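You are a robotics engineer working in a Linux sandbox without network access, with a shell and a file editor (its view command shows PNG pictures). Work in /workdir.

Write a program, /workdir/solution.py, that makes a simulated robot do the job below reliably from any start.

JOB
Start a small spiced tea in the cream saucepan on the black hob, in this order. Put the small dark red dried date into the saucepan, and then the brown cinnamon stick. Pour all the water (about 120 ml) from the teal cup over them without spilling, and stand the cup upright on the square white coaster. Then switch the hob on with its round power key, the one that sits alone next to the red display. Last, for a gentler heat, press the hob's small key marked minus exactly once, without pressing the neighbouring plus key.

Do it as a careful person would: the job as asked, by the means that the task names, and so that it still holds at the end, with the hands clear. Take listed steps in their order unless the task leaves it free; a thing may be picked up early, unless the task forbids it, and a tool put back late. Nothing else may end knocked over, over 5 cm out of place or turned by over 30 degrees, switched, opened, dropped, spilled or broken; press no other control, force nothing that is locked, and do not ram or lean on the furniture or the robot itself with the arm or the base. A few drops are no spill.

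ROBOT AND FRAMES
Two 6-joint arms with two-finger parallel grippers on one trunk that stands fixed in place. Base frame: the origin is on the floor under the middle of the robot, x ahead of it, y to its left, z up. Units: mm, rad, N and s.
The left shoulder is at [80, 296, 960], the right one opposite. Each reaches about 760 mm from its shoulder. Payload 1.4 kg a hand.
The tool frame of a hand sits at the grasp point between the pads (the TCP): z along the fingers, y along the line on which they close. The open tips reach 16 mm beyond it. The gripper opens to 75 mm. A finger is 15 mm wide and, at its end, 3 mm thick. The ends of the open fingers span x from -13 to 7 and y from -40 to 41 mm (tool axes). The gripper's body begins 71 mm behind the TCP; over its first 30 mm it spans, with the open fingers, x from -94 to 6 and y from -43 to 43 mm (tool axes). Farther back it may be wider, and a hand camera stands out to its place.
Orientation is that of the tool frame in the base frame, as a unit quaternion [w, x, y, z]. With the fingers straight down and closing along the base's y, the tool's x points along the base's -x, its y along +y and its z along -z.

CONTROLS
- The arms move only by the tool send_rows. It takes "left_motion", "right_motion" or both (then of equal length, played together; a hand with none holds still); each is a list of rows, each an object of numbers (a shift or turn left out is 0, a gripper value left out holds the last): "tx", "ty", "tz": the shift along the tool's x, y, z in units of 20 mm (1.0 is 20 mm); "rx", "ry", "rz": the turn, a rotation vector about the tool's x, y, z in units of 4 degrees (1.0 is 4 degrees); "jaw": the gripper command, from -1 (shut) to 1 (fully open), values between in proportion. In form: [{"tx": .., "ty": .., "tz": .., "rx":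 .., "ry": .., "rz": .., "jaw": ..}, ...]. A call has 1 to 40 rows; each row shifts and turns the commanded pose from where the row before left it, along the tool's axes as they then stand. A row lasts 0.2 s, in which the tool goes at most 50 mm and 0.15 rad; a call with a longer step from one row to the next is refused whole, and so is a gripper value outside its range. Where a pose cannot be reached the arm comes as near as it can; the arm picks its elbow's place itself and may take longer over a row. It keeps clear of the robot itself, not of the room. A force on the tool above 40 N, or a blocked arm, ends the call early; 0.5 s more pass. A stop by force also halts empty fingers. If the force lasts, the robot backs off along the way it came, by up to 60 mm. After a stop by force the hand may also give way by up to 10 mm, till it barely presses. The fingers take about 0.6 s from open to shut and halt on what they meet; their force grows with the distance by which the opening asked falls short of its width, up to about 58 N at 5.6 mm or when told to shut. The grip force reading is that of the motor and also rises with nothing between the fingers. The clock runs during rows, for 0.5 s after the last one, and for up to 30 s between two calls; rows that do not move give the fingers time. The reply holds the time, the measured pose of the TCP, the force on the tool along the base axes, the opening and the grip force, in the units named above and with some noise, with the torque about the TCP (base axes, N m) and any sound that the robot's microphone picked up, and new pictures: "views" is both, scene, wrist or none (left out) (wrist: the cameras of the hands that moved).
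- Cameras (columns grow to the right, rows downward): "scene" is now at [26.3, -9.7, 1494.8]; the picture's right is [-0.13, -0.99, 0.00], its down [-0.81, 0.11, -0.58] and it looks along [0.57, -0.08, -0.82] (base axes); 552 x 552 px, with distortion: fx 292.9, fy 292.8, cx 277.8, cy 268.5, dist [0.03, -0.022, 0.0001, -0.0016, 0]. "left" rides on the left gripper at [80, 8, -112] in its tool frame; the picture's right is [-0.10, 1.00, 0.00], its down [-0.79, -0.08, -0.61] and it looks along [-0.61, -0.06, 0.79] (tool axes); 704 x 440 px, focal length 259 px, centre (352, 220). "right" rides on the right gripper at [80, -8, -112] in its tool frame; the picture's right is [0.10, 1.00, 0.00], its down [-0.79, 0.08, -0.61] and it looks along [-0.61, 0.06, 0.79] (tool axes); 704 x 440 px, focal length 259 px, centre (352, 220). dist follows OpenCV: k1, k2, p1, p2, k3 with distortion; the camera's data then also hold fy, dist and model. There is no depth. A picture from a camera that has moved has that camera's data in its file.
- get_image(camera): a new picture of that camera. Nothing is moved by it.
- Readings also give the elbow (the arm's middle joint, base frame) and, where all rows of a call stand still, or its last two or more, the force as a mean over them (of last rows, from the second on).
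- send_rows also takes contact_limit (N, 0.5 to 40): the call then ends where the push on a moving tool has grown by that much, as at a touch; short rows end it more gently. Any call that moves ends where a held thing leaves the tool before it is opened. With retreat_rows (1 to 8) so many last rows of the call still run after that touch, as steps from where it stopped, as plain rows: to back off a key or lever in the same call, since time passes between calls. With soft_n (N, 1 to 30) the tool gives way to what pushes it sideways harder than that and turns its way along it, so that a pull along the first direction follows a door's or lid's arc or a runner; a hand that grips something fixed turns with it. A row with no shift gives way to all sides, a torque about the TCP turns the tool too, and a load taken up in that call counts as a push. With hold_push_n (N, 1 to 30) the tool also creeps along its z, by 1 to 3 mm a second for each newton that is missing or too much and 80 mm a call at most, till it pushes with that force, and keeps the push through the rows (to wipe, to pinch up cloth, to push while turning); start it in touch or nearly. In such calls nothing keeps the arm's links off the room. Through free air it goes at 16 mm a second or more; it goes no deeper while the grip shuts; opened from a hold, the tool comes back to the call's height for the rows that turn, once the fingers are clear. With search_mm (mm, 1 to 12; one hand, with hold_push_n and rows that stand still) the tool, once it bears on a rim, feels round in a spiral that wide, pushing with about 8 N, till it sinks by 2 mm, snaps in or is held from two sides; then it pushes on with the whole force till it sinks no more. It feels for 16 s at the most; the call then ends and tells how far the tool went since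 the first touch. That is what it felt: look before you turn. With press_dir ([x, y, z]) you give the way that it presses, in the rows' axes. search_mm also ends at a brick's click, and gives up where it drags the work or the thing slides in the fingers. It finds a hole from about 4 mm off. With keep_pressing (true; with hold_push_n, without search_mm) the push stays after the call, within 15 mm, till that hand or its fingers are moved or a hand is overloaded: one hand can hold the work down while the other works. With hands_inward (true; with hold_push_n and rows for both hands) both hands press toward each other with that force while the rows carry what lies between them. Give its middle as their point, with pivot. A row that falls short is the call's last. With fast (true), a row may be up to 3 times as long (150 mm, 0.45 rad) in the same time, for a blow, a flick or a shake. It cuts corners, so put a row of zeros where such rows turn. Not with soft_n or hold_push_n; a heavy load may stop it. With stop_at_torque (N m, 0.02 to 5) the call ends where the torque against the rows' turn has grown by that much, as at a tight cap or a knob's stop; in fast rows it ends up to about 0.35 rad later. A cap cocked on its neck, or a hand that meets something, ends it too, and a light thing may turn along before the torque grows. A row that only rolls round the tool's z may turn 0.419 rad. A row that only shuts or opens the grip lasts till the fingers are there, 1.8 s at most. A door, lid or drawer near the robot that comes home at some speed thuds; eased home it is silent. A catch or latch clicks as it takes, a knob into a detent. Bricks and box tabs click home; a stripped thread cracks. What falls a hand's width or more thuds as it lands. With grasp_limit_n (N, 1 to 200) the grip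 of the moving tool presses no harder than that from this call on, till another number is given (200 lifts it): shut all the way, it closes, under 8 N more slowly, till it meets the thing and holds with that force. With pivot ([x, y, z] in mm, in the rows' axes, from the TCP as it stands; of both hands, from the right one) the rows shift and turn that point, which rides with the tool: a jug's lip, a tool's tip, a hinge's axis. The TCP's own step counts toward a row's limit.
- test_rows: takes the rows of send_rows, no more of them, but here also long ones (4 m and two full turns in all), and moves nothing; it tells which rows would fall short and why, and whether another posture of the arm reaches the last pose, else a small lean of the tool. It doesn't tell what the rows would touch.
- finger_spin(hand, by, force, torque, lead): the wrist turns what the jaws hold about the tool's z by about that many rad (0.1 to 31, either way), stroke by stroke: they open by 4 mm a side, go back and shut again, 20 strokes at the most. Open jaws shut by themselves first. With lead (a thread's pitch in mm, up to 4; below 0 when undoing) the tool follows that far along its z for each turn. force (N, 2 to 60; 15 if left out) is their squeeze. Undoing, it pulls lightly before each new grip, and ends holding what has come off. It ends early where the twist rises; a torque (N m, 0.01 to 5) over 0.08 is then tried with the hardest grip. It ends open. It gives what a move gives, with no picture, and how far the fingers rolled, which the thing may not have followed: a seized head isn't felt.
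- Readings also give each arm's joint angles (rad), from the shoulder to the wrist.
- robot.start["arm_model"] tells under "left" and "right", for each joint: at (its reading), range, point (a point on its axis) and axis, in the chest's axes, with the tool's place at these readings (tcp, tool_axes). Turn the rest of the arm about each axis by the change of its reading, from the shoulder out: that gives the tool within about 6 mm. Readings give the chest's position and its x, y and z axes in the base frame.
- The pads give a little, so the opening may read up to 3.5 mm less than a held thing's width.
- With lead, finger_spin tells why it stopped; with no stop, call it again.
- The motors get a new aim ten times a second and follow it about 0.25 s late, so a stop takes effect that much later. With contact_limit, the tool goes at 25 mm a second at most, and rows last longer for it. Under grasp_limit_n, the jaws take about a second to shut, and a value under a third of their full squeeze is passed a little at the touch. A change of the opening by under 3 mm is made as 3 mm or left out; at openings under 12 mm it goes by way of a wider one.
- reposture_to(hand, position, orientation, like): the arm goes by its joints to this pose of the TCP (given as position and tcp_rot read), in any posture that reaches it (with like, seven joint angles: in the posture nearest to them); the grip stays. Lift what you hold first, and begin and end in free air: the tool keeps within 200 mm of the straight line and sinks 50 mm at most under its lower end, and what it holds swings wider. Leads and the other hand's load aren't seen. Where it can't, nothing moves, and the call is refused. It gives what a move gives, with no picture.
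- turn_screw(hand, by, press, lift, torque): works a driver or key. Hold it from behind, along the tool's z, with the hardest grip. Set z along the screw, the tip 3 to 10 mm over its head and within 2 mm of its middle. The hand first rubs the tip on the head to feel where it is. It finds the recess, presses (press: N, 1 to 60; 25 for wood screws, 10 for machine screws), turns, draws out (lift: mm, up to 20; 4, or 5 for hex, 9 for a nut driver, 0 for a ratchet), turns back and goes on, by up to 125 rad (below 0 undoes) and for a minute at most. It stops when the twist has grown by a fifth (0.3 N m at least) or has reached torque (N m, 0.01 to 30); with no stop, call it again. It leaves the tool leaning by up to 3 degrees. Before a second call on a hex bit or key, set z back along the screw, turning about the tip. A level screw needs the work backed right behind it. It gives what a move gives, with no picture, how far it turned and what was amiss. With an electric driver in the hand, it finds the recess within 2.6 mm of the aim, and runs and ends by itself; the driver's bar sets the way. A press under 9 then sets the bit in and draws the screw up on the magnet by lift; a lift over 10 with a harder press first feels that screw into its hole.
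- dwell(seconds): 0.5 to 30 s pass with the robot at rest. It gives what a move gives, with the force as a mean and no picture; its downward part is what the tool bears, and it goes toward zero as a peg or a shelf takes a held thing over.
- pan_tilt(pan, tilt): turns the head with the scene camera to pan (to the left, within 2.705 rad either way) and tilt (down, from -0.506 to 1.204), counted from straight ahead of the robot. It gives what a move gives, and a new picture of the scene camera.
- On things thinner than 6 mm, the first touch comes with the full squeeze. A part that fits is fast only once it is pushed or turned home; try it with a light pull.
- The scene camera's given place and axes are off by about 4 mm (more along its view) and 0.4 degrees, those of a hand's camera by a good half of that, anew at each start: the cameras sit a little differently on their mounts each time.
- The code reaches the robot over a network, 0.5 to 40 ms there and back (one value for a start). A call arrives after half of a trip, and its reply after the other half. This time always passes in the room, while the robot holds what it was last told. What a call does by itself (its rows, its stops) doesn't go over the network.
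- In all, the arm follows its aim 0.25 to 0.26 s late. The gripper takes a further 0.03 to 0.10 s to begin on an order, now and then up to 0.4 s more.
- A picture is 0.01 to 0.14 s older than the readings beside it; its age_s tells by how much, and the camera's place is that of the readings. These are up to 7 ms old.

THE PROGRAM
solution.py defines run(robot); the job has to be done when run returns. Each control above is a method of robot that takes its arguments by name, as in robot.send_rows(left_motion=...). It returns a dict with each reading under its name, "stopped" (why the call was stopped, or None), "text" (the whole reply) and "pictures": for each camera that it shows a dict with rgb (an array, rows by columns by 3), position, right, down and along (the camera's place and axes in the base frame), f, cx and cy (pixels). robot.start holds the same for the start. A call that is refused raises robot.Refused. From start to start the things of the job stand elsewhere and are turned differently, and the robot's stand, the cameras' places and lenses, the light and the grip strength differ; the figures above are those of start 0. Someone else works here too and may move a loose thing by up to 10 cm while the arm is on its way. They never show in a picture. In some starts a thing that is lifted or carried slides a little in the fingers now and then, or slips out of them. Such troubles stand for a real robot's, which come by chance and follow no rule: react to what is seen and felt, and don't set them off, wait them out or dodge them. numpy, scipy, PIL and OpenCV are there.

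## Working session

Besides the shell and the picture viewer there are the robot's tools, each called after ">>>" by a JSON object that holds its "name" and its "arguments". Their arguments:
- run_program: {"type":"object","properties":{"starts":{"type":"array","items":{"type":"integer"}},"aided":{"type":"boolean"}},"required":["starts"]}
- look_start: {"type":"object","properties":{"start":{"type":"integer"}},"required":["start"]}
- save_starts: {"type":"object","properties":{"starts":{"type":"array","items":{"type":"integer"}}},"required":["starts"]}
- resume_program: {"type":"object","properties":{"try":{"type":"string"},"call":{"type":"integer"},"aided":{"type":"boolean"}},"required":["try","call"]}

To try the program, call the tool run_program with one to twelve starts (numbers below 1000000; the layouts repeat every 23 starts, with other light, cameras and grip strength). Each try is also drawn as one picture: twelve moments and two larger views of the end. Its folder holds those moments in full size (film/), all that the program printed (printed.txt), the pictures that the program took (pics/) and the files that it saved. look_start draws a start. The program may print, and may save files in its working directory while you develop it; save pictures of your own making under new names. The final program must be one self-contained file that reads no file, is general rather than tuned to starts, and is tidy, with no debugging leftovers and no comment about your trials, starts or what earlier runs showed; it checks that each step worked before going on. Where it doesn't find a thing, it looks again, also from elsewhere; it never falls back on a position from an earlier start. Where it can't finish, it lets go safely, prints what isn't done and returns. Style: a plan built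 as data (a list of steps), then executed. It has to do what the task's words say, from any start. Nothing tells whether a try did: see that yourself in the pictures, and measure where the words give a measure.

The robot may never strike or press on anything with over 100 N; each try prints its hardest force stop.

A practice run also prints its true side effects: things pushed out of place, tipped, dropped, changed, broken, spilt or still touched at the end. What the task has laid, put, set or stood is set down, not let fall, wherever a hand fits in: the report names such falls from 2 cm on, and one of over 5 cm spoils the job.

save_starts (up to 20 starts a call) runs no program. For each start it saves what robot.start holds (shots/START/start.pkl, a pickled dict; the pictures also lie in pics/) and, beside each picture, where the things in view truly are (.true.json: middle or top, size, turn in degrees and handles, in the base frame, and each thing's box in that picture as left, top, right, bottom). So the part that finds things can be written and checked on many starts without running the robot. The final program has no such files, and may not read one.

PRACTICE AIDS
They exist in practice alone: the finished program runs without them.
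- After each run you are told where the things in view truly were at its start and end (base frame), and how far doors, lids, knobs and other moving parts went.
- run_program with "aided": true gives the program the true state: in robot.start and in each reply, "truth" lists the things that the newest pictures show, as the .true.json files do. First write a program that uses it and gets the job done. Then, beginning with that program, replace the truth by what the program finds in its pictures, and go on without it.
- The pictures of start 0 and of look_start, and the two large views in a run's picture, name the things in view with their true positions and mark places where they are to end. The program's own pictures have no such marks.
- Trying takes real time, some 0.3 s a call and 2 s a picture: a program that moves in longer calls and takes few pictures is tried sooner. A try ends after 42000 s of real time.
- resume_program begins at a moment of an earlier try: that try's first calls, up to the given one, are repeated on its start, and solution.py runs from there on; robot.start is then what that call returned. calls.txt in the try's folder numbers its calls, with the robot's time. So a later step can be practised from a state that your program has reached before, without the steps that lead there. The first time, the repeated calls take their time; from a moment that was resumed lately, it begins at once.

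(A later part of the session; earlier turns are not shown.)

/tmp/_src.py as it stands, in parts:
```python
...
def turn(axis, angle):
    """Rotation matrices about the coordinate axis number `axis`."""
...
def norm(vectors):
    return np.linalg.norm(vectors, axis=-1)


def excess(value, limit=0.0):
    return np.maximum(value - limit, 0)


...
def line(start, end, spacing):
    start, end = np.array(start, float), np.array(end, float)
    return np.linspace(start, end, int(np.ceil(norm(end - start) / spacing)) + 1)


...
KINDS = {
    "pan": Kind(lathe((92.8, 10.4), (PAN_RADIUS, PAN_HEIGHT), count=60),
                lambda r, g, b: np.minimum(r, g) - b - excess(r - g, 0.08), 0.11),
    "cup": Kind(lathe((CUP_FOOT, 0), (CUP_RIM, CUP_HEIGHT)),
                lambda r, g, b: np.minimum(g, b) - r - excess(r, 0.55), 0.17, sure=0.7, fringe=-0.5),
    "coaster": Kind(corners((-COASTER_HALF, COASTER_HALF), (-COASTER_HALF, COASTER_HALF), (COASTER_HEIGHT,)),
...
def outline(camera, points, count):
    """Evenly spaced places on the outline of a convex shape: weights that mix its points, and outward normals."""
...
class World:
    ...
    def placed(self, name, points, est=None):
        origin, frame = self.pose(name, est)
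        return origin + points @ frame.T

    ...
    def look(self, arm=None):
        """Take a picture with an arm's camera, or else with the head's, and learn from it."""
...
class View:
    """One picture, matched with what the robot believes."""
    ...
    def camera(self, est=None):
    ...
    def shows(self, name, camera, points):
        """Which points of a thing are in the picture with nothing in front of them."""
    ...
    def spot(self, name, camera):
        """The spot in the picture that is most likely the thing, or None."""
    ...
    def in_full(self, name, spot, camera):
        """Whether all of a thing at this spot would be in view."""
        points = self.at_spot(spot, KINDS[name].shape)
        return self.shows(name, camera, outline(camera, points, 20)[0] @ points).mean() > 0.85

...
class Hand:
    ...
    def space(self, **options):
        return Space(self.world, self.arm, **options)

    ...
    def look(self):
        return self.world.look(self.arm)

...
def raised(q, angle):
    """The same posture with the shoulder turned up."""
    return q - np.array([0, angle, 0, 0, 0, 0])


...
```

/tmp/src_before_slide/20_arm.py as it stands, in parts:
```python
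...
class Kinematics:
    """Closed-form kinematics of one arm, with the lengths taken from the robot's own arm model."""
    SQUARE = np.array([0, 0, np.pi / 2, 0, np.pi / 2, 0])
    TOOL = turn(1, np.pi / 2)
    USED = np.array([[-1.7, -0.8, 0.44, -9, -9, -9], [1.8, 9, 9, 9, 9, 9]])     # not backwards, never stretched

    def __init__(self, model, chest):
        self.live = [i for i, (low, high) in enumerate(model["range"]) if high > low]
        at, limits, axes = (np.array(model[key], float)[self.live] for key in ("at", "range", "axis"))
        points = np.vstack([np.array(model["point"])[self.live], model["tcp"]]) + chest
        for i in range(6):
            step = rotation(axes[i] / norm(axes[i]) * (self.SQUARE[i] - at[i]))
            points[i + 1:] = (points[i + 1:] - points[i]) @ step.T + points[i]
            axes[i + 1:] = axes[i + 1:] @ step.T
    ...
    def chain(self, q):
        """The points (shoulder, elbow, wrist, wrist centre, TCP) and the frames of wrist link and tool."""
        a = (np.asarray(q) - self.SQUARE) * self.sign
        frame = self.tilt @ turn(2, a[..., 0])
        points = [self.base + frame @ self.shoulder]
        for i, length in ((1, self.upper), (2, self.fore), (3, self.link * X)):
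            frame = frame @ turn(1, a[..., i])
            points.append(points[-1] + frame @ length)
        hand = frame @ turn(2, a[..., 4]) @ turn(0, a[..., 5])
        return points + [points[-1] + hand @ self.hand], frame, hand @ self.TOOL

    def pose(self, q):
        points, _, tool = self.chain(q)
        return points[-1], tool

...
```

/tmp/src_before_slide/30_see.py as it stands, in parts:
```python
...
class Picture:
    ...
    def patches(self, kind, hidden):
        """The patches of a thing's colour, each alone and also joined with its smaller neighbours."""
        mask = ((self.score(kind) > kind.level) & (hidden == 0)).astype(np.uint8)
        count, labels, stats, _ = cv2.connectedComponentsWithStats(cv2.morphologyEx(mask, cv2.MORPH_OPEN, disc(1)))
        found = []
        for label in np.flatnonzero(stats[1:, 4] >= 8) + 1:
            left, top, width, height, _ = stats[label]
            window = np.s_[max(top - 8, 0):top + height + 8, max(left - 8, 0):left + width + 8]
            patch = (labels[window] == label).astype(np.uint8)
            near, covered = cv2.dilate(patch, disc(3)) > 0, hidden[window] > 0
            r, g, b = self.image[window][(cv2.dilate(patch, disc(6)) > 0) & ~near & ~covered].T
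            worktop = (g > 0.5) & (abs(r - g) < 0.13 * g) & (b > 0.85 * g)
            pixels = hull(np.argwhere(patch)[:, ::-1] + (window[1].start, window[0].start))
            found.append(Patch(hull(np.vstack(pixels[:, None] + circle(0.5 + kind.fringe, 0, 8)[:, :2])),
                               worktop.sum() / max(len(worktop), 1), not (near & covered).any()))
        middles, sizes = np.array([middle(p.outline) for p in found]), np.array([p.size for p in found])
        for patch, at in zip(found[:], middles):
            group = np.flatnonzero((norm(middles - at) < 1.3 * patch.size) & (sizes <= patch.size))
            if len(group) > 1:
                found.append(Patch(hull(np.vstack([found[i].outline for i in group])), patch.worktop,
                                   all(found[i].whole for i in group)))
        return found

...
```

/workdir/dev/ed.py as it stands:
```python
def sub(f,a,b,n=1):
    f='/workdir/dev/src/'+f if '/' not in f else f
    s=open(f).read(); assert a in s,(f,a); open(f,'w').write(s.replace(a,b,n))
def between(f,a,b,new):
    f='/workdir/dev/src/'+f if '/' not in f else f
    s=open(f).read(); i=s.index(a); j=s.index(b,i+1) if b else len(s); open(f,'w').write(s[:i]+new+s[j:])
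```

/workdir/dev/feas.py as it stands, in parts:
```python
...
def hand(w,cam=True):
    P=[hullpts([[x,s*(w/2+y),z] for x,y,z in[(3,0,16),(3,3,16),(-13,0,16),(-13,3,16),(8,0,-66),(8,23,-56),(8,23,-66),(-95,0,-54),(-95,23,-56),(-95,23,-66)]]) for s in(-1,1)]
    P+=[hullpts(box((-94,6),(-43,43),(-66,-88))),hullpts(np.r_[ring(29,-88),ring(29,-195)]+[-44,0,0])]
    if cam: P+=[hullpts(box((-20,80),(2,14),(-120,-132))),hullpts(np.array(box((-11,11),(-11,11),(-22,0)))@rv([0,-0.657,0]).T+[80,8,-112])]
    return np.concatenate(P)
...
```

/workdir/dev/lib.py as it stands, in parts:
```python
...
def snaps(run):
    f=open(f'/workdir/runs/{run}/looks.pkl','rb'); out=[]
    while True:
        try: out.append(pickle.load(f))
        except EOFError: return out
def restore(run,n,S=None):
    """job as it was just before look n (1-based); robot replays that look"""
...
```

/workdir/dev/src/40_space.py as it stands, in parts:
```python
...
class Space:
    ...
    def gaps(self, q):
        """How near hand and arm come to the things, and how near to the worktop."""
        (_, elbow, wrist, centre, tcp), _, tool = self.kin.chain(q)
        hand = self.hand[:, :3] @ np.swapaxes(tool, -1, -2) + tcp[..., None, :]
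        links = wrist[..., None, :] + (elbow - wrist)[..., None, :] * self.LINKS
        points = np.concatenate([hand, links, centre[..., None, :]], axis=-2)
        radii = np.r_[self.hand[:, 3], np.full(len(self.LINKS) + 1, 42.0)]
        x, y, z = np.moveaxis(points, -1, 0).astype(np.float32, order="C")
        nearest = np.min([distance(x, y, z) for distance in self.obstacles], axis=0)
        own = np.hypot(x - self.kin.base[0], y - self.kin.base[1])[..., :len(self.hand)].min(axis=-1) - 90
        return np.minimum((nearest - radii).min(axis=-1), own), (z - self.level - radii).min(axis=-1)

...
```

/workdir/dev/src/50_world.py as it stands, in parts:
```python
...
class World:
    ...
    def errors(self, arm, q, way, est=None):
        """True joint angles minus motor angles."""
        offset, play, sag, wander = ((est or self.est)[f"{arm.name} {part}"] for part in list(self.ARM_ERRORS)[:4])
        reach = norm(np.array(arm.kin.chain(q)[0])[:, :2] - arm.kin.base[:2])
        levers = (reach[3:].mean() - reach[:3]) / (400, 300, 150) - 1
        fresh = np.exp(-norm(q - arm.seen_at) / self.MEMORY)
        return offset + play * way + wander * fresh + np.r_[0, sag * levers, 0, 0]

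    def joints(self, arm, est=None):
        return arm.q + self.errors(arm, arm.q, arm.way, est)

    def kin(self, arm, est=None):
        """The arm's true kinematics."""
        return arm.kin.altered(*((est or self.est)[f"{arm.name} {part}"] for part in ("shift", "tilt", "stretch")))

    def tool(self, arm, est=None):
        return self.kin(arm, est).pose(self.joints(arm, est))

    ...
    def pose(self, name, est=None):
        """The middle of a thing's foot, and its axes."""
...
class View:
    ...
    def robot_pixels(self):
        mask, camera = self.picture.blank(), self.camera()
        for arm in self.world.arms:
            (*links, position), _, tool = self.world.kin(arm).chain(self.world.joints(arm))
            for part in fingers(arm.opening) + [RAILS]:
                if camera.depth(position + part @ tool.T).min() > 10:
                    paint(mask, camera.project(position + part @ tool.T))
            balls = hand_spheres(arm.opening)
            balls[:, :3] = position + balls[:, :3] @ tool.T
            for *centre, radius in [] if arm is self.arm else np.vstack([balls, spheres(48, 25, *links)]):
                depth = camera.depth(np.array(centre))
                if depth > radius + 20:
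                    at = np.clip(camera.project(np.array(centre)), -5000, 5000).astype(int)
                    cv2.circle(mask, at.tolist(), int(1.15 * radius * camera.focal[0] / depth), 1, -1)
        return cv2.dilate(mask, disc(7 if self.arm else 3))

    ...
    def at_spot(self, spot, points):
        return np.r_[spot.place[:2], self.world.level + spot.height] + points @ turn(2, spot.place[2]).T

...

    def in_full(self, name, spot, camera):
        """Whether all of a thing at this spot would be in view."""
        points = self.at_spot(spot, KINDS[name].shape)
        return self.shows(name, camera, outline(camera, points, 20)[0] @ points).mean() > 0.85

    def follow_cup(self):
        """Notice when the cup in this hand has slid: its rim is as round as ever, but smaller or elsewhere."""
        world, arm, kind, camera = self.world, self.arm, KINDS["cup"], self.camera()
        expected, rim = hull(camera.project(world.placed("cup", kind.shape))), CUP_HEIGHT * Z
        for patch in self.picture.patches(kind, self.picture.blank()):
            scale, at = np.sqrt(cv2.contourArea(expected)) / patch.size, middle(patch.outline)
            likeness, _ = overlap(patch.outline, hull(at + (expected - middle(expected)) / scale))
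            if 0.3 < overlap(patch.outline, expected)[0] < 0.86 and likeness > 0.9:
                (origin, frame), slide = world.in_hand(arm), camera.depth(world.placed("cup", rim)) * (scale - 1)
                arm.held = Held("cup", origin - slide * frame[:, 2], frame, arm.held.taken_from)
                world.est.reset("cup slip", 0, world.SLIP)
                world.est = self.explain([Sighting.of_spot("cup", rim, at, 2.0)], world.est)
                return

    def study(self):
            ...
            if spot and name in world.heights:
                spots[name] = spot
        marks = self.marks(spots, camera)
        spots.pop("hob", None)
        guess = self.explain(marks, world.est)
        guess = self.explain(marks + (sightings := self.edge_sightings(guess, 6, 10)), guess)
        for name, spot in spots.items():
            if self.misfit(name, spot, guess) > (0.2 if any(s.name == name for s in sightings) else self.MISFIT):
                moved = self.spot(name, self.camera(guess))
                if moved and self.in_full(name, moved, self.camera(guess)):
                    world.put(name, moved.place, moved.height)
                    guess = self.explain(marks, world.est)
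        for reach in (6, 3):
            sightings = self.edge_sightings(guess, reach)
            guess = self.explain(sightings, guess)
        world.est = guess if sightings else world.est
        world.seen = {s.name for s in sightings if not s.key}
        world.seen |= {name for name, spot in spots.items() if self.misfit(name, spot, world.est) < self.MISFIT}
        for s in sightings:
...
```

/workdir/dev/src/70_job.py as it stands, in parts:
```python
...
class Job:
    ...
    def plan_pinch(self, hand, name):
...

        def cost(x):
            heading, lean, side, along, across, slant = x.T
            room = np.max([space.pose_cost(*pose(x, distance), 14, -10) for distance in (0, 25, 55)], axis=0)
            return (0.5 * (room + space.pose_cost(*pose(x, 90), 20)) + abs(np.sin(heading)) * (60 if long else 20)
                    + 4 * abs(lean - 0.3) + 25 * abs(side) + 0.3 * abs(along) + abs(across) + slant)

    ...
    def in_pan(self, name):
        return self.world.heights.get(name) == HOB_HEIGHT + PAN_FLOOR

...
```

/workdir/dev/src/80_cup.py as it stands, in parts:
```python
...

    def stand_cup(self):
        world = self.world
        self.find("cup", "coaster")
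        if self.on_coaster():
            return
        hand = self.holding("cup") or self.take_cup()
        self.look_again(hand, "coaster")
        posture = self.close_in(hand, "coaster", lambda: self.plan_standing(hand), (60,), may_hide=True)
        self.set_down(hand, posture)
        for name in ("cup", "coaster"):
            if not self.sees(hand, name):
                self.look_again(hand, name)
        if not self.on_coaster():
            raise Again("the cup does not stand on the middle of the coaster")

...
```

View /workdir/view/m.jpg

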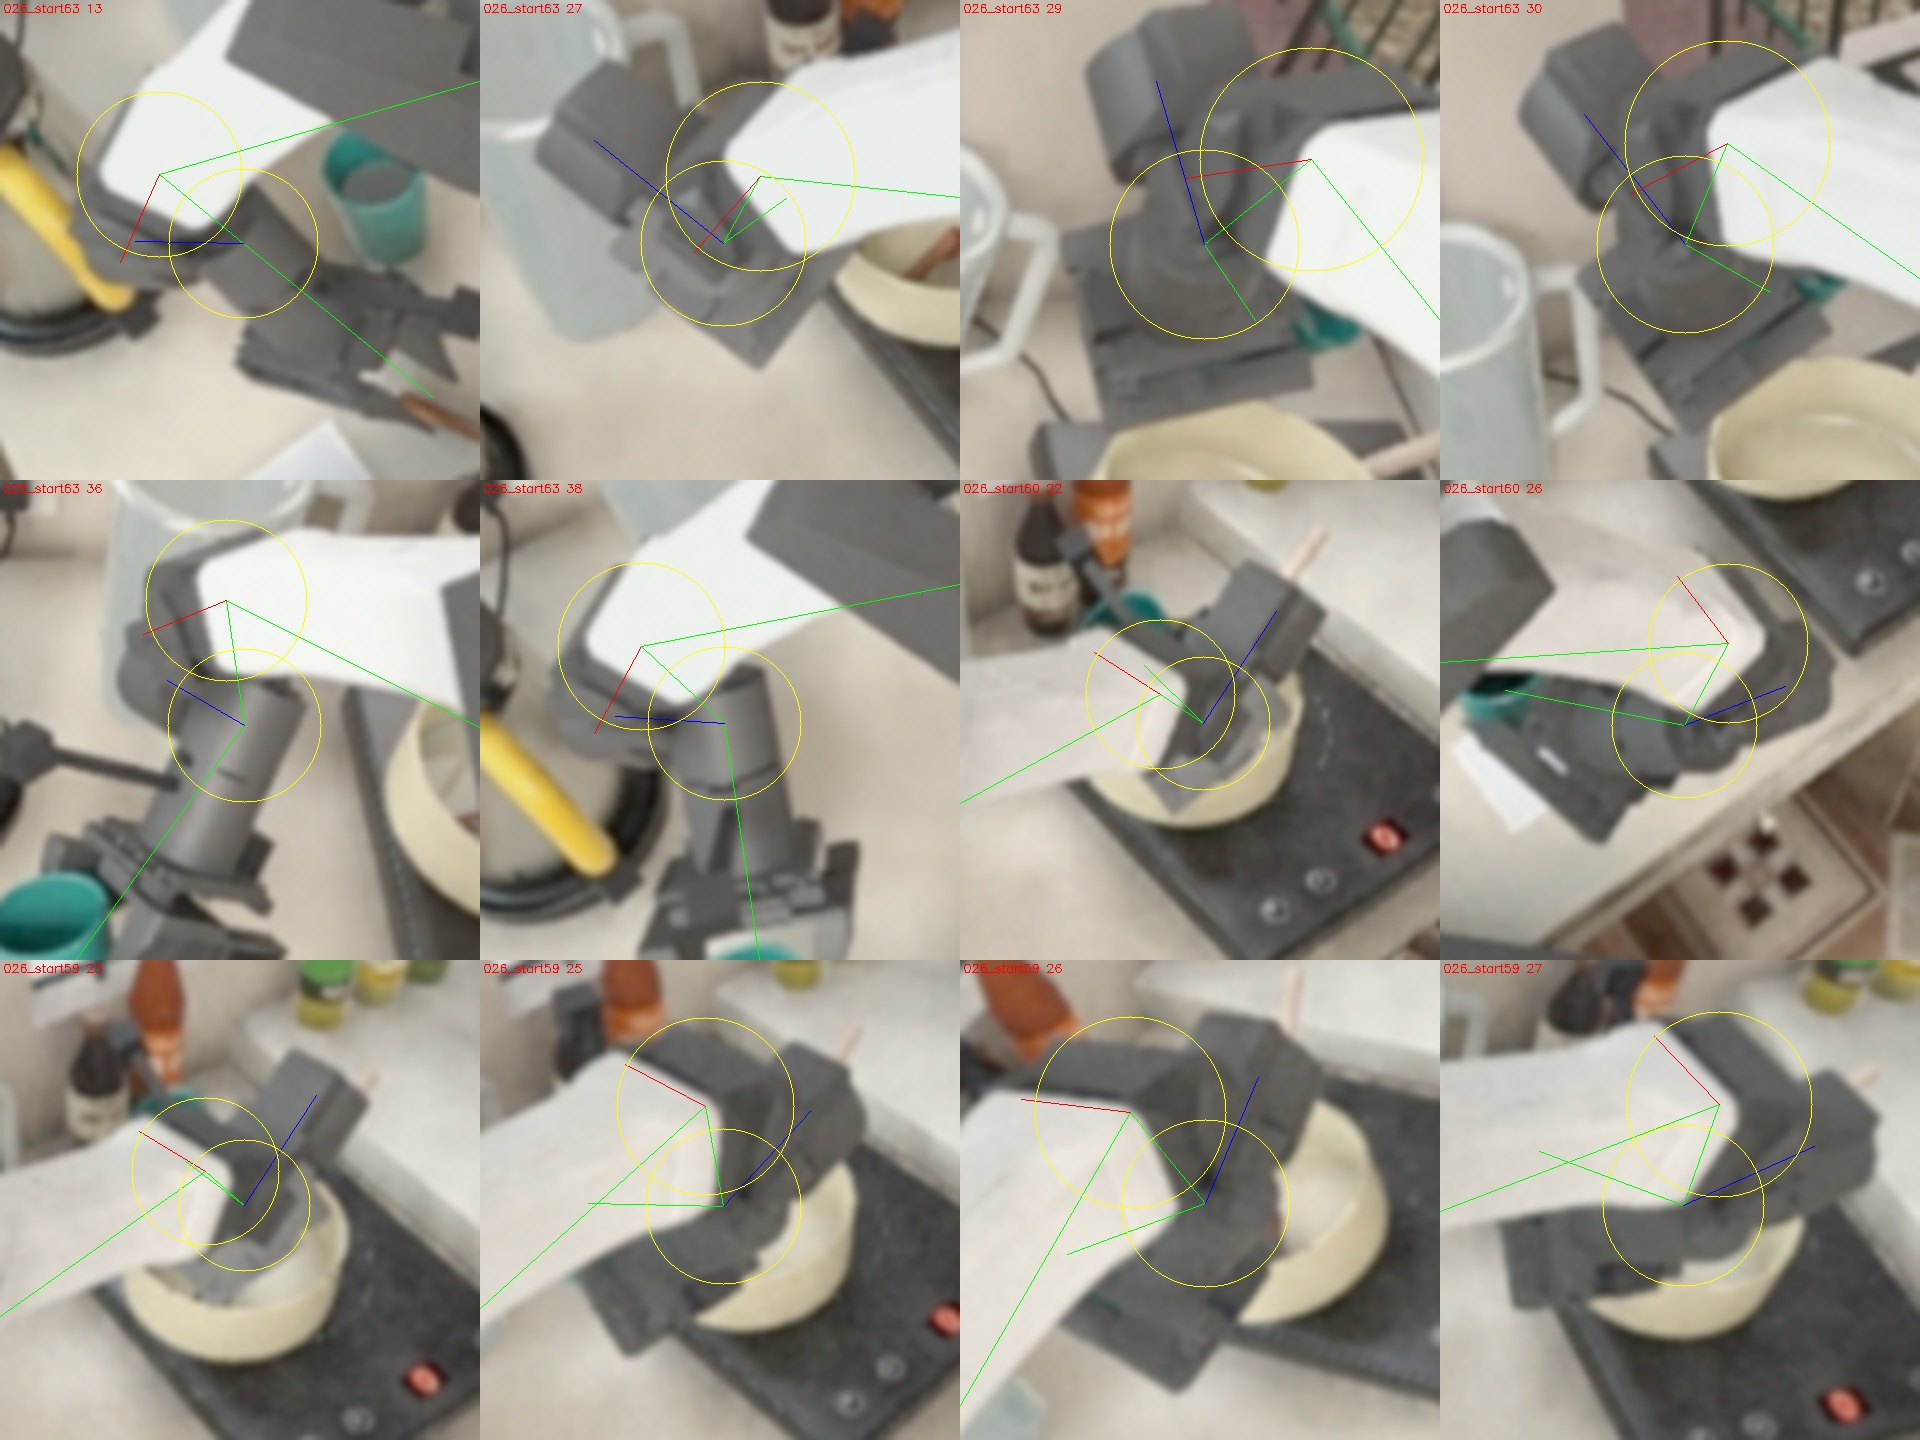

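```bash
cd /workdir/dev && cat ed.py && cat t20.py && sed -n '/def hob_spot/,/def edge_sightings/p' src/50_world*
```

```text
def sub(f,a,b,n=1):
    f='/workdir/dev/src/'+f if '/' not in f else f
    s=open(f).read(); assert a in s,(f,a); open(f,'w').write(s.replace(a,b,n))
def between(f,a,b,new):
    f='/workdir/dev/src/'+f if '/' not in f else f
    s=open(f).read(); i=s.index(a); j=s.index(b,i+1) if b else len(s); open(f,'w').write(s[:i]+new+s[j:])
"""plan-only run of the whole job on ideal worlds; optional random moves"""
from lib import *
import lib
np.set_printoptions(suppress=True,linewidth=170,precision=2)
LOG=[]; s0=lib.search; c0=lib.search_chain
def who():
    f=sys._getframe(2); return f.f_code.co_name
def s1(*a):
    r=s0(*a); LOG.append('%s %.0f'%(who().replace('plan_',''),r[1])); return r
def c1(*a):
    r=c0(*a); LOG.append('pour %.0f'%r[1]); return r
lib.search=s1; lib.search_chain=c1
def follow(a,path,pace,free): a.q=a.goal=a.aim=np.array(path[-1])
Arm.follow=follow
def grip(a,o,force=200):
    a.opening=o
Arm.grip=grip
Arm.send=lambda a,*r,**k:None
class V:
    def digit(s): return np.zeros((73,73),np.float32)
def look(w,arm=None): w.seen=set(THINGS)|set(KEYS); return V()
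World.look=look
def grasp(job,hand,name): hand.arm.opening=WIDTHS[name]; job.world.take_up(hand.arm,name); 
Job.grasp=grasp
Hand.tap=lambda h,*a:{'text':'click'}
Replay.dwell=lambda *a,**k:None; Replay.pan_tilt=lambda *a,**k:None
def shake(job,rng,name):
    w=job.world
    for _ in range(200):
        a=rng.uniform(0,6.3); p=w.pose(name)[0]+rng.uniform(40,100)*np.array([np.cos(a),np.sin(a),0])
        r={'date':20,'stick':42,'cup':45,'coaster':66}[name]; o,F=w.pose('hob'); h=(p-o)@F
        if h[1]<-205+r or min(f(*(p+5*Z)) for n,f in w.obstacles().items() if n not in(name,'robot'))<r: continue
        if name!='coaster' and norm(p-w.pose('coaster')[0])<r+55: continue
        w.put(name,np.r_[p[:2],w.est[name][2]],0.0); return '%s>%s'%(name,h[:2].round())
if __name__=='__main__':
  name=sys.argv[1]; rng=np.random.default_rng(int(time.time()*1000))
  for s in map(int,sys.argv[2:]):
    job=ideal(s); LOG.clear(); t=time.time(); tag=shake(job,rng,name) if name!='-' else ''
    for h in job.hands: h.calibrated=True
    try:
        for st in PLAN:
            if st.skill is Job.survey:
                for h in job.hands: h.unfold_blind()
            elif name in('cup','coaster') and st.skill in(Job.put_in_pan,Job.press):
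                if st.skill is Job.put_in_pan: job.world.put(st.arguments[0],job.world.est['pan'],52.0)
            elif name in('date','stick') and st.skill is not Job.put_in_pan: pass
            else: carry_out(job,st)
    except Failed as e: print('FAILED',e)
    print(s,tag,'%.0fs'%(time.time()-t),', '.join(LOG))
    def hob_spot(self, camera):
        """The spot at which the picture has a red display in a row with three light keys on black, or None."""
        light = cv2.GaussianBlur(self.picture.image[..., 1], (0, 0), 1.5)
        keys, frames = np.array(list(KEYS.values())) - DISPLAY, turn(2, np.arange(360) * DEG)
        around = keys[:, None] + circle(23, 0, 6)
        body = corners((-110, -50, 10, 70, 120), (-100, -70), (HOB_HEIGHT,)) - DISPLAY
        spots = []
        for patch in self.picture.patches(GLOW, self.robot_mask):
            display = camera.on_level(middle(patch.outline), self.world.level + DISPLAY[2])
            pixels = (camera.project(display + np.einsum("aij,...j->a...i", frames, p)) for p in (keys, around, body))
            on_keys, beside, behind = (sample_at(light, each, np.nan) for each in pixels)
            score = (on_keys - np.median(beside, axis=2) - excess(beside.mean(axis=2), 0.6)).min(axis=1)
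            score = np.nan_to_num(score - excess(behind.std(axis=1), 0.12) - excess(np.median(behind, axis=1), 0.6))
            origin = display - frames[score.argmax()] @ DISPLAY
            if score.max() > 0.08 and self.plausible("hob", origin, patch):
                spots.append(Spot(patch, np.r_[origin[:2], score.argmax() * DEG], 0.0, score.max()))
        return max(spots, default=None, key=lambda spot: spot.fit)

    def at_spot(self, spot, points):
        return np.r_[spot.place[:2], self.world.level + spot.height] + points @ turn(2, spot.place[2]).T

    def marks(self, spots, camera):
        """Rough sightings of the things at their spots, but for those that are partly hidden or lie in the pan."""
        found = []
        for name, spot in spots.items():
            if name == "hob":
                points, noise = KEYS.values(), 5 * camera.focal[0] / camera.depth(self.at_spot(spot, DISPLAY))
            else:
                points, noise = [KINDS[name].shape.mean(axis=0)], 1 + spot.patch.size * (1 - spot.fit) / 4
            if spot.patch.whole and spot.height <= HOB_HEIGHT:
                found += [Sighting.of_spot(name, p, camera.project(self.at_spot(spot, p)), noise) for p in points]
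        return found

    def edge_sightings(self, est, reach, play=0.0):
```

```bash
cd /workdir/dev && nproc && cat > t29.py <<'E'
"""misfits that the first pass of study sees"""
from lib import *
import lib
from multiprocessing import Pool
def one(run):
    S=snaps(run); out=[]
    m0=View.misfit
    for n in range(2,len(S)+1):
        job=restore(run,n,S); w=job.world; seen={}
        def m(v,name,spot,est):
            r=m0(v,name,spot,est)
            if name not in seen:
                c=v.camera(est); P=w.placed(name,KINDS[name].shape,est)
                seen[name]=(r,spot.fit,norm(spot.place[:2]-est[name][:2]),v.in_full(name,spot,v.camera()),v.shows(name,c,outline(c,P,20)[0]@P).mean())
            return r
        View.misfit=m; w.look(job.arm); View.misfit=m0
        out+=['%s %d %s %s misfit %.2f fit %.2f off %.0f full %d old %.2f'%(run,n,job.arm.name[0] if job.arm else 's',k,*r) for k,r in seen.items() if r[0]>0.06]
    return out
if __name__=='__main__':
    for o in Pool(4).map(one,sys.argv[1:]): print('\n'.join(o))
E
OMP_NUM_THREADS=1 python3 t29.py $(cd ../runs; ls -d 020* 021* 024* 026*) | grep -v '^$' | sort -k4,4 -s
```

```text
2
020_start40 13 r coaster misfit 0.28 fit 0.77 off 30 full 0 old 0.55
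020_start48 12 l coaster misfit 0.07 fit 0.85 off 12 full 0 old 0.40
020_start48 16 l coaster misfit 0.35 fit 0.87 off 28 full 0 old 0.25
020_start57 20 l coaster misfit 0.72 fit 0.91 off 59 full 0 old 0.10
024_start42 19 l coaster misfit 0.80 fit 0.80 off 142 full 0 old 0.00
024_start43 12 l coaster misfit 0.09 fit 0.85 off 17 full 0 old 0.35
024_start43 16 l coaster misfit 0.82 fit 0.82 off 150 full 0 old 0.00
024_start44 35 r coaster misfit 0.32 fit 0.81 off 33 full 0 old 0.55
024_start44 36 r coaster misfit 0.46 fit 0.90 off 39 full 0 old 0.55
024_start44 37 r coaster misfit 0.50 fit 0.81 off 45 full 0 old 0.45
024_start44 38 r coaster misfit 0.53 fit 0.90 off 44 full 0 old 0.50
024_start47 31 l coaster misfit 0.81 fit 0.81 off 154 full 0 old 0.55
024_start47 32 l coaster misfit 0.81 fit 0.81 off 155 full 0 old 0.55
024_start51 22 l coaster misfit 0.28 fit 0.83 off 37 full 0 old 0.10
024_start51 23 l coaster misfit 0.68 fit 0.88 off 40 full 0 old 0.05
026_start60 16 l coaster misfit 0.79 fit 0.79 off 139 full 1 old 0.10
026_start60 22 s coaster misfit 0.93 fit 0.94 off 105 full 1 old 1.00
026_start63 11 r coaster misfit 0.42 fit 0.76 off 43 full 0 old 0.50
026_start63 16 r coaster misfit 0.41 fit 0.76 off 42 full 0 old 0.50
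026_start63 33 r coaster misfit 0.19 fit 0.76 off 18 full 0 old 0.60
026_start63 34 r coaster misfit 0.19 fit 0.77 off 19 full 0 old 0.60
020_start40 6 r cup misfit 0.22 fit 0.80 off 22 full 1 old 0.80
020_start48 29 r date misfit 0.10 fit 0.74 off 39 full 0 old 1.00
020_start48 30 r date misfit 0.68 fit 0.68 off 44 full 0 old 1.00
020_start57 10 l date misfit 0.85 fit 0.91 off 18 full 1 old 1.00
020_start62 10 l date misfit 0.71 fit 0.71 off 27 full 1 old 1.00
020_start62 21 l date misfit 0.07 fit 0.83 off 8 full 0 old 0.25
024_start44 29 r date misfit 0.11 fit 0.82 off 65 full 1 old 1.00
024_start45 10 l date misfit 0.08 fit 0.95 off 3 full 1 old 1.00
024_start47 33 r date misfit 0.77 fit 0.77 off 56 full 1 old 1.00
024_start49 18 l date misfit 0.10 fit 0.81 off 3 full 0 old 0.10
026_start60 30 r date misfit 0.17 fit 0.51 off 13 full 1 old 1.00
020_start48 30 r pan misfit 0.24 fit 0.91 off 36 full 1 old 0.80
020_start50 6 l pan misfit 0.08 fit 0.80 off 84 full 0 old 0.55
020_start57 8 l pan misfit 0.12 fit 0.83 off 87 full 0 old 0.10
021_start50 6 l pan misfit 0.07 fit 0.83 off 63 full 0 old 0.60
024_start47 33 r pan misfit 0.17 fit 0.88 off 48 full 0 old 0.90
024_start52 10 l pan misfit 0.07 fit 0.79 off 90 full 0 old 0.40
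024_start53 14 l pan misfit 0.11 fit 0.80 off 55 full 0 old 0.35
026_start59 24 l pan misfit 0.11 fit 0.75 off 27 full 0 old 0.85
026_start60 26 s pan misfit 0.08 fit 0.90 off 25 full 1 old 1.00
026_start63 26 r pan misfit 0.10 fit 0.96 off 30 full 0 old 0.25
020_start41 17 l stick misfit 0.20 fit 0.79 off 14 full 0 old 0.35
020_start41 30 r stick misfit 0.06 fit 0.65 off 17 full 1 old 0.85
020_start50 10 l stick misfit 0.77 fit 0.77 off 150 full 0 old 0.00
020_start50 11 l stick misfit 0.73 fit 0.73 off 113 full 0 old 1.00
020_start57 5 l stick misfit 0.53 fit 0.53 off 138 full 1 old 0.00
020_start57 10 l stick misfit 0.49 fit 0.86 off 3 full 1 old 1.00
020_start62 17 l stick misfit 0.30 fit 0.89 off 8 full 1 old 1.00
020_start62 21 l stick misfit 0.10 fit 0.78 off 11 full 0 old 0.20
021_start50 10 l stick misfit 0.08 fit 0.91 off 5 full 1 old 0.95
021_start50 11 l stick misfit 0.77 fit 0.77 off 126 full 0 old 1.00
021_start50 17 l stick misfit 0.08 fit 0.90 off 3 full 0 old 0.60
024_start42 19 l stick misfit 0.07 fit 0.71 off 26 full 0 old 0.10
024_start44 18 l stick misfit 0.08 fit 0.77 off 25 full 0 old 0.55
024_start44 20 l stick misfit 0.09 fit 0.85 off 35 full 0 old 0.25
024_start45 20 l stick misfit 0.08 fit 0.86 off 20 full 0 old 0.50
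024_start46 6 l stick misfit 0.14 fit 0.84 off 14 full 1 old 1.00
024_start46 17 l stick misfit 0.16 fit 0.68 off 21 full 0 old 0.50
024_start46 18 l stick misfit 0.33 fit 0.77 off 33 full 0 old 0.35
024_start46 19 l stick misfit 0.25 fit 0.80 off 36 full 0 old 0.15
024_start46 20 l stick misfit 0.19 fit 0.75 off 25 full 0 old 0.40
024_start46 25 s stick misfit 0.18 fit 0.52 off 24 full 0 old 0.40
024_start46 28 r stick misfit 0.43 fit 0.54 off 3 full 0 old 0.55
024_start46 29 r stick misfit 0.25 fit 0.59 off 7 full 0 old 0.50
024_start47 14 l stick misfit 0.85 fit 0.85 off 62 full 1 old 1.00
024_start47 20 l stick misfit 0.77 fit 0.77 off 14 full 1 old 0.75
024_start47 22 l stick misfit 0.14 fit 0.73 off 31 full 0 old 0.05
024_start47 24 l stick misfit 0.20 fit 0.56 off 28 full 0 old 0.05
024_start51 11 l stick misfit 0.70 fit 0.70 off 76 full 0 old 0.75
024_start51 18 l stick misfit 0.12 fit 0.73 off 21 full 0 old 0.25
024_start51 26 s stick misfit 0.14 fit 0.65 off 15 full 0 old 0.40
024_start51 29 r stick misfit 0.29 fit 0.53 off 14 full 0 old 0.40
024_start51 30 r stick misfit 0.23 fit 0.56 off 9 full 0 old 0.55
024_start52 17 l stick misfit 0.12 fit 0.92 off 3 full 1 old 1.00
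024_start52 18 l stick misfit 0.17 fit 0.72 off 24 full 0 old 0.50
024_start53 18 l stick misfit 0.39 fit 0.72 off 46 full 0 old 0.35
024_start53 20 l stick misfit 0.16 fit 0.73 off 51 full 0 old 0.10
026_start59 18 l stick misfit 0.14 fit 0.74 off 13 full 0 old 0.65
026_start59 19 l stick misfit 0.14 fit 0.64 off 16 full 0 old 0.50
026_start59 20 l stick misfit 0.18 fit 0.82 off 21 full 0 old 0.40
026_start59 21 l stick misfit 0.08 fit 0.57 off 17 full 0 old 0.50
026_start59 29 l stick misfit 0.07 fit 0.61 off 12 full 0 old 0.45
026_start59 36 r stick misfit 0.35 fit 0.66 off 46 full 1 old 0.60
026_start59 37 r stick misfit 0.34 fit 0.52 off 16 full 0 old 0.65
026_start60 5 l stick misfit 0.91 fit 0.91 off 145 full 0 old 0.15
026_start60 16 l stick misfit 0.09 fit 0.77 off 4 full 0 old 0.85
026_start60 17 l stick misfit 0.33 fit 0.72 off 25 full 0 old 0.45
026_start60 18 l stick misfit 0.35 fit 0.72 off 40 full 0 old 0.30
026_start60 20 l stick misfit 0.16 fit 0.80 off 30 full 0 old 0.25
026_start60 26 s stick misfit 0.22 fit 0.61 off 23 full 0 old 0.55
026_start60 31 r stick misfit 0.10 fit 0.55 off 15 full 0 old 0.70
026_start63 29 s stick misfit 0.17 fit 0.56 off 26 full 0 old 0.95
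026_start63 30 s stick misfit 0.18 fit 0.58 off 24 full 0 old 0.90
026_start63 31 s stick misfit 0.18 fit 0.55 off 25 full 0 old 0.80
```

```bash
cd /workdir/dev && python3 - <<'E'
from ed import *
# wrist motor
sub('20_arm.py','''        """The points (shoulder, elbow, wrist, wrist centre, TCP) and the frames of wrist link and tool."""''',
 '''        """The points (shoulder, elbow, wrist, wrist centre, the motor beside it, TCP) and the tool's frame."""''')
sub('20_arm.py','''        return points + [points[-1] + hand @ self.hand], frame, hand @ self.TOOL
''','''        return points + [points[-1] + frame @ self.MOTOR, points[-1] + hand @ self.hand], hand @ self.TOOL
''')
sub('20_arm.py','''        points, _, tool = self.chain(q)''','''        points, tool = self.chain(q)''')
sub('20_arm.py','''    TOOL = turn(1, np.pi / 2)
''','''    TOOL = turn(1, np.pi / 2)
    MOTOR = 68 * Z      # the middle of the fifth joint's housing, from the wrist centre
''')
sub('40_space.py','''        (_, elbow, wrist, centre, tcp), _, tool = self.kin.chain(q)''','''        (_, elbow, wrist, centre, motor, tcp), tool = self.kin.chain(q)''')
sub('40_space.py','''[hand, links, centre[..., None, :]], axis=-2)''','''[hand, links, np.stack([centre, motor], axis=-2)], axis=-2)''')
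sub('40_space.py','''len(self.LINKS) + 1, 42.0''','''len(self.LINKS) + 2, 42.0''')
sub('50_world.py','''(*links, position), _, tool =''','''(*links, position), tool =''')
sub('50_world.py','''levers = (reach[3:].mean() - reach[:3])''','''levers = (reach[[3, 5]].mean() - reach[:3])''')
# moved things
between('50_world.py','    def in_full(','    def follow_cup','''    def in_view(self, name, camera, points):
        """The share of a thing's outline that would be in view if its shape were at these points."""
        return self.shows(name, camera, outline(camera, points, 20)[0] @ points).mean()

    def new_spot(self, name, est):
        """The spot to which a thing has gone, if both that and its place in `est` are in view; else None."""
        camera, shape = self.camera(est), KINDS[name].shape
        spot = self.spot(name, camera)
        if (spot and self.in_view(name, camera, self.at_spot(spot, shape)) > 0.85
                and self.in_view(name, camera, self.world.placed(name, shape, est)) > 0.65):
            return spot
        return None

''')
sub('50_world.py','''                moved = self.spot(name, self.camera(guess))
                if moved and self.in_full(name, moved, self.camera(guess)):
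''','''                if moved := self.new_spot(name, guess):
''')
sub('30_see.py','count, labels, stats, _ =','_, labels, stats, _ =')
sub('80_cup.py','''    def stand_cup(self):
        world = self.world
''','''    def stand_cup(self):
''')
sub('70_job.py','''        def cost(x):
            q, far = hand.kin.joints(*pose(x))
            return (sum(space.cost(raised(q, angle), far, 9) for angle in (0, 0.04, 0.09))
''','''        def crowding(position, tool):
            """The cost of letting the stick go so near to the date that it may come to lean on it."""
            if name == "date" or not self.in_pan("date"):
                return 0.0
            stick = position[:, None] + (centre + line(-35 * X, 35 * X, 10) @ frame.T) @ np.swapaxes(tool, -1, -2)
            return 0.4 * excess(30 - norm(stick[..., :2] - world.est["date"][:2]).min(axis=1))

        def cost(x):
            q, far = hand.kin.joints(*pose(x))
            return (sum(space.cost(raised(q, angle), far, 9) for angle in (0, 0.04, 0.09)) + crowding(*pose(x))
''')
E
grep -n "chain(" src/*.py hooks.py truthlib.py; sed -i "s/LOG.append('%s %.0f'%(who().replace('plan_',''),r\[1\]))/LOG.append('%s %.0f'%(who().replace('plan_',''),r[1])+(' z%.0f r%.0f'%(r[0][2],norm(r[0][:2])) if 'lower' in who() else ''))/" t20.py; export OMP_NUM_THREADS=1; (python3 t20.py - 0 1 2 3 4 5 6 7 8 9 10 11 > /tmp/a.txt 2>&1 & python3 t20.py - 12 13 14 15 16 17 18 19 20 21 22 > /tmp/b.txt 2>&1; wait); cat /tmp/a.txt /tmp/b.txt | sed 's/route [0-9]*, //g'
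```

```text
src/20_arm.py:34:    def chain(self, q):
src/20_arm.py:46:        points, tool = self.chain(q)
src/40_space.py:22:def search_chain(rate, stages, low, high, rounds=24, size=130):
src/40_space.py:117:        (_, elbow, wrist, centre, motor, tcp), tool = self.kin.chain(q)
src/50_world.py:59:        reach = norm(np.array(arm.kin.chain(q)[0])[:, :2] - arm.kin.base[:2])
src/50_world.py:205:            (*links, position), tool = self.world.kin(arm).chain(self.world.joints(arm))
src/80_cup.py:77:        chain = usable(search_chain(rate, stages, (-150, -150, 0, -4, -1.7), (100, 100, 130, 4, 1.7)))
hooks.py:48:def search_chain(*a,**k):
0  33s pinch 10, lowering 10 z20 r0, lowering 10 z20 r0, look_at 4, pinch 0, lowering 14 z25 r36, lowering 14 z25 r36, look_at 5, plan 1, pour 17, look_at 8, standing 5, press 4, press 0
1  29s pinch 0, lowering 11 z23 r0, lowering 11 z23 r0, look_at 5, pinch 0, lowering 14 z25 r38, lowering 14 z25 r38, look_at 6, plan 5, pour 18, look_at 8, standing 3, press 4, press 0
2  31s pinch 0, lowering 15 z29 r16, lowering 15 z28 r16, look_at 5, pinch 0, lowering 16 z30 r34, lowering 16 z30 r29, look_at 6, plan 0, pour 18, look_at 9, standing 5, press 5, press 0
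3  30s pinch 31, lowering 11 z21 r0, lowering 11 z21 r0, look_at 5, pinch 0, lowering 14 z25 r41, lowering 14 z25 r32, look_at 5, plan 3, pour 18, look_at 9, standing 3, press 4, press 0
4  33s pinch 0, lowering 15 z29 r16, lowering 15 z28 r16, look_at 6, pinch 0, lowering 15 z28 r32, lowering 17 z32 r33, look_at 7, plan 0, pour 19, look_at 10, standing 5, press 5, press 0
5  31s pinch 17, lowering 9 z18 r1, lowering 9 z18 r1, look_at 5, pinch 0, lowering 14 z26 r36, lowering 14 z26 r35, look_at 6, plan 0, pour 19, look_at 8, standing 2, press 6, press 1
6  32s pinch 3, lowering 12 z23 r0, lowering 12 z23 r0, look_at 4, pinch 0, lowering 14 z25 r38, lowering 14 z25 r38, look_at 6, plan 1, pour 18, look_at 20, standing 10, press 4, press 0
7  29s pinch 0, lowering 11 z23 r0, lowering 11 z23 r0, look_at 4, pinch 0, lowering 13 z23 r38, lowering 13 z23 r38, look_at 5, plan 0, pour 17, look_at 8, standing 4, press 4, press 1
8  31s pinch 0, lowering 11 z22 r0, lowering 11 z22 r0, look_at 4, pinch 1, lowering 13 z24 r44, lowering 13 z24 r45, look_at 5, plan 0, pour 17, look_at 8, standing 3, press 2, press 0
9  34s pinch 7, lowering 9 z19 r0, lowering 9 z19 r0, look_at 4, pinch 0, lowering 14 z25 r41, lowering 14 z25 r41, look_at 8, plan 11, pour 17, look_at 7, standing 2, press 4, press 0
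10  36s pinch 0, lowering 11 z23 r0, lowering 11 z23 r0, look_at 4, pinch 7, lowering 13 z23 r39, lowering 13 z23 r39, look_at 5, plan 0, pour 18, look_at 10, standing 3, press 4, press 0
11  35s pinch 3, lowering 15 z28 r15, lowering 15 z28 r16, look_at 6, pinch 1, lowering 15 z29 r24, lowering 21 z39 r56, look_at 6, plan 0, pour 19, look_at 8, standing 2, press 5, press 0
12  33s pinch 0, lowering 11 z23 r0, lowering 11 z23 r0, look_at 5, pinch 3, lowering 11 z20 r37, lowering 11 z20 r37, look_at 6, plan 0, pour 17, look_at 8, standing 2, press 4, press 0
13  37s pinch 0, lowering 11 z23 r0, lowering 11 z23 r0, look_at 4, pinch 0, lowering 14 z25 r38, lowering 14 z25 r39, look_at 6, plan 2, pour 17, look_at 8, standing 2, press 4, press 0
14  32s pinch 0, lowering 12 z23 r0, lowering 12 z23 r0, look_at 5, pinch 0, lowering 14 z25 r38, lowering 14 z25 r38, look_at 6, plan 0, pour 17, look_at 8, standing 3, press 4, press 0
15  33s pinch 1, lowering 11 z21 r2, lowering 11 z21 r1, look_at 5, pinch 0, lowering 14 z25 r40, lowering 14 z25 r39, look_at 6, plan 0, pour 17, look_at 8, standing 3, press 6, press 1
16  40s pinch 3, lowering 22 z40 r21, lowering 20 z36 r31, look_at 8, pinch 0, lowering 21 z36 r32, lowering 21 z37 r32, look_at 8, plan 0, pour 26, look_at 8, standing 4, press 7, press 2
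17  39s pinch 12, lowering 8 z17 r1, lowering 8 z17 r1, look_at 3, pinch 8, lowering 11 z19 r53, lowering 11 z19 r52, look_at 3, plan 0, pour 17, look_at 15, standing 33, press 1, press 3, route 5
18  33s pinch 1, lowering 11 z22 r0, lowering 11 z22 r0, look_at 5, pinch 0, lowering 14 z25 r38, lowering 14 z25 r39, look_at 6, plan 0, pour 18, look_at 11, standing 3, press 4, press 0
19  30s pinch 0, lowering 11 z23 r1, lowering 11 z23 r1, look_at 5, pinch 5, lowering 12 z22 r40, lowering 12 z22 r40, look_at 6, plan 0, pour 17, look_at 10, standing 4, press 6, press 1
20  30s pinch 2, lowering 11 z21 r2, lowering 11 z21 r2, look_at 5, pinch 0, lowering 14 z26 r38, lowering 14 z26 r39, look_at 7, plan 0, pour 17, look_at 9, standing 5, press 6, press 1
21  33s pinch 2, lowering 10 z21 r0, lowering 10 z21 r0, look_at 4, pinch 4, lowering 12 z22 r39, lowering 12 z22 r39, look_at 5, plan 0, pour 17, look_at 8, standing 4, press 4, press 1
22  33s pinch 1, lowering 11 z21 r0, lowering 11 z21 r0, look_at 4, pinch 0, lowering 13 z24 r38, lowering 13 z24 r38, look_at 6, plan 0, pour 17, look_at 8, standing 6, press 4, press 0
```

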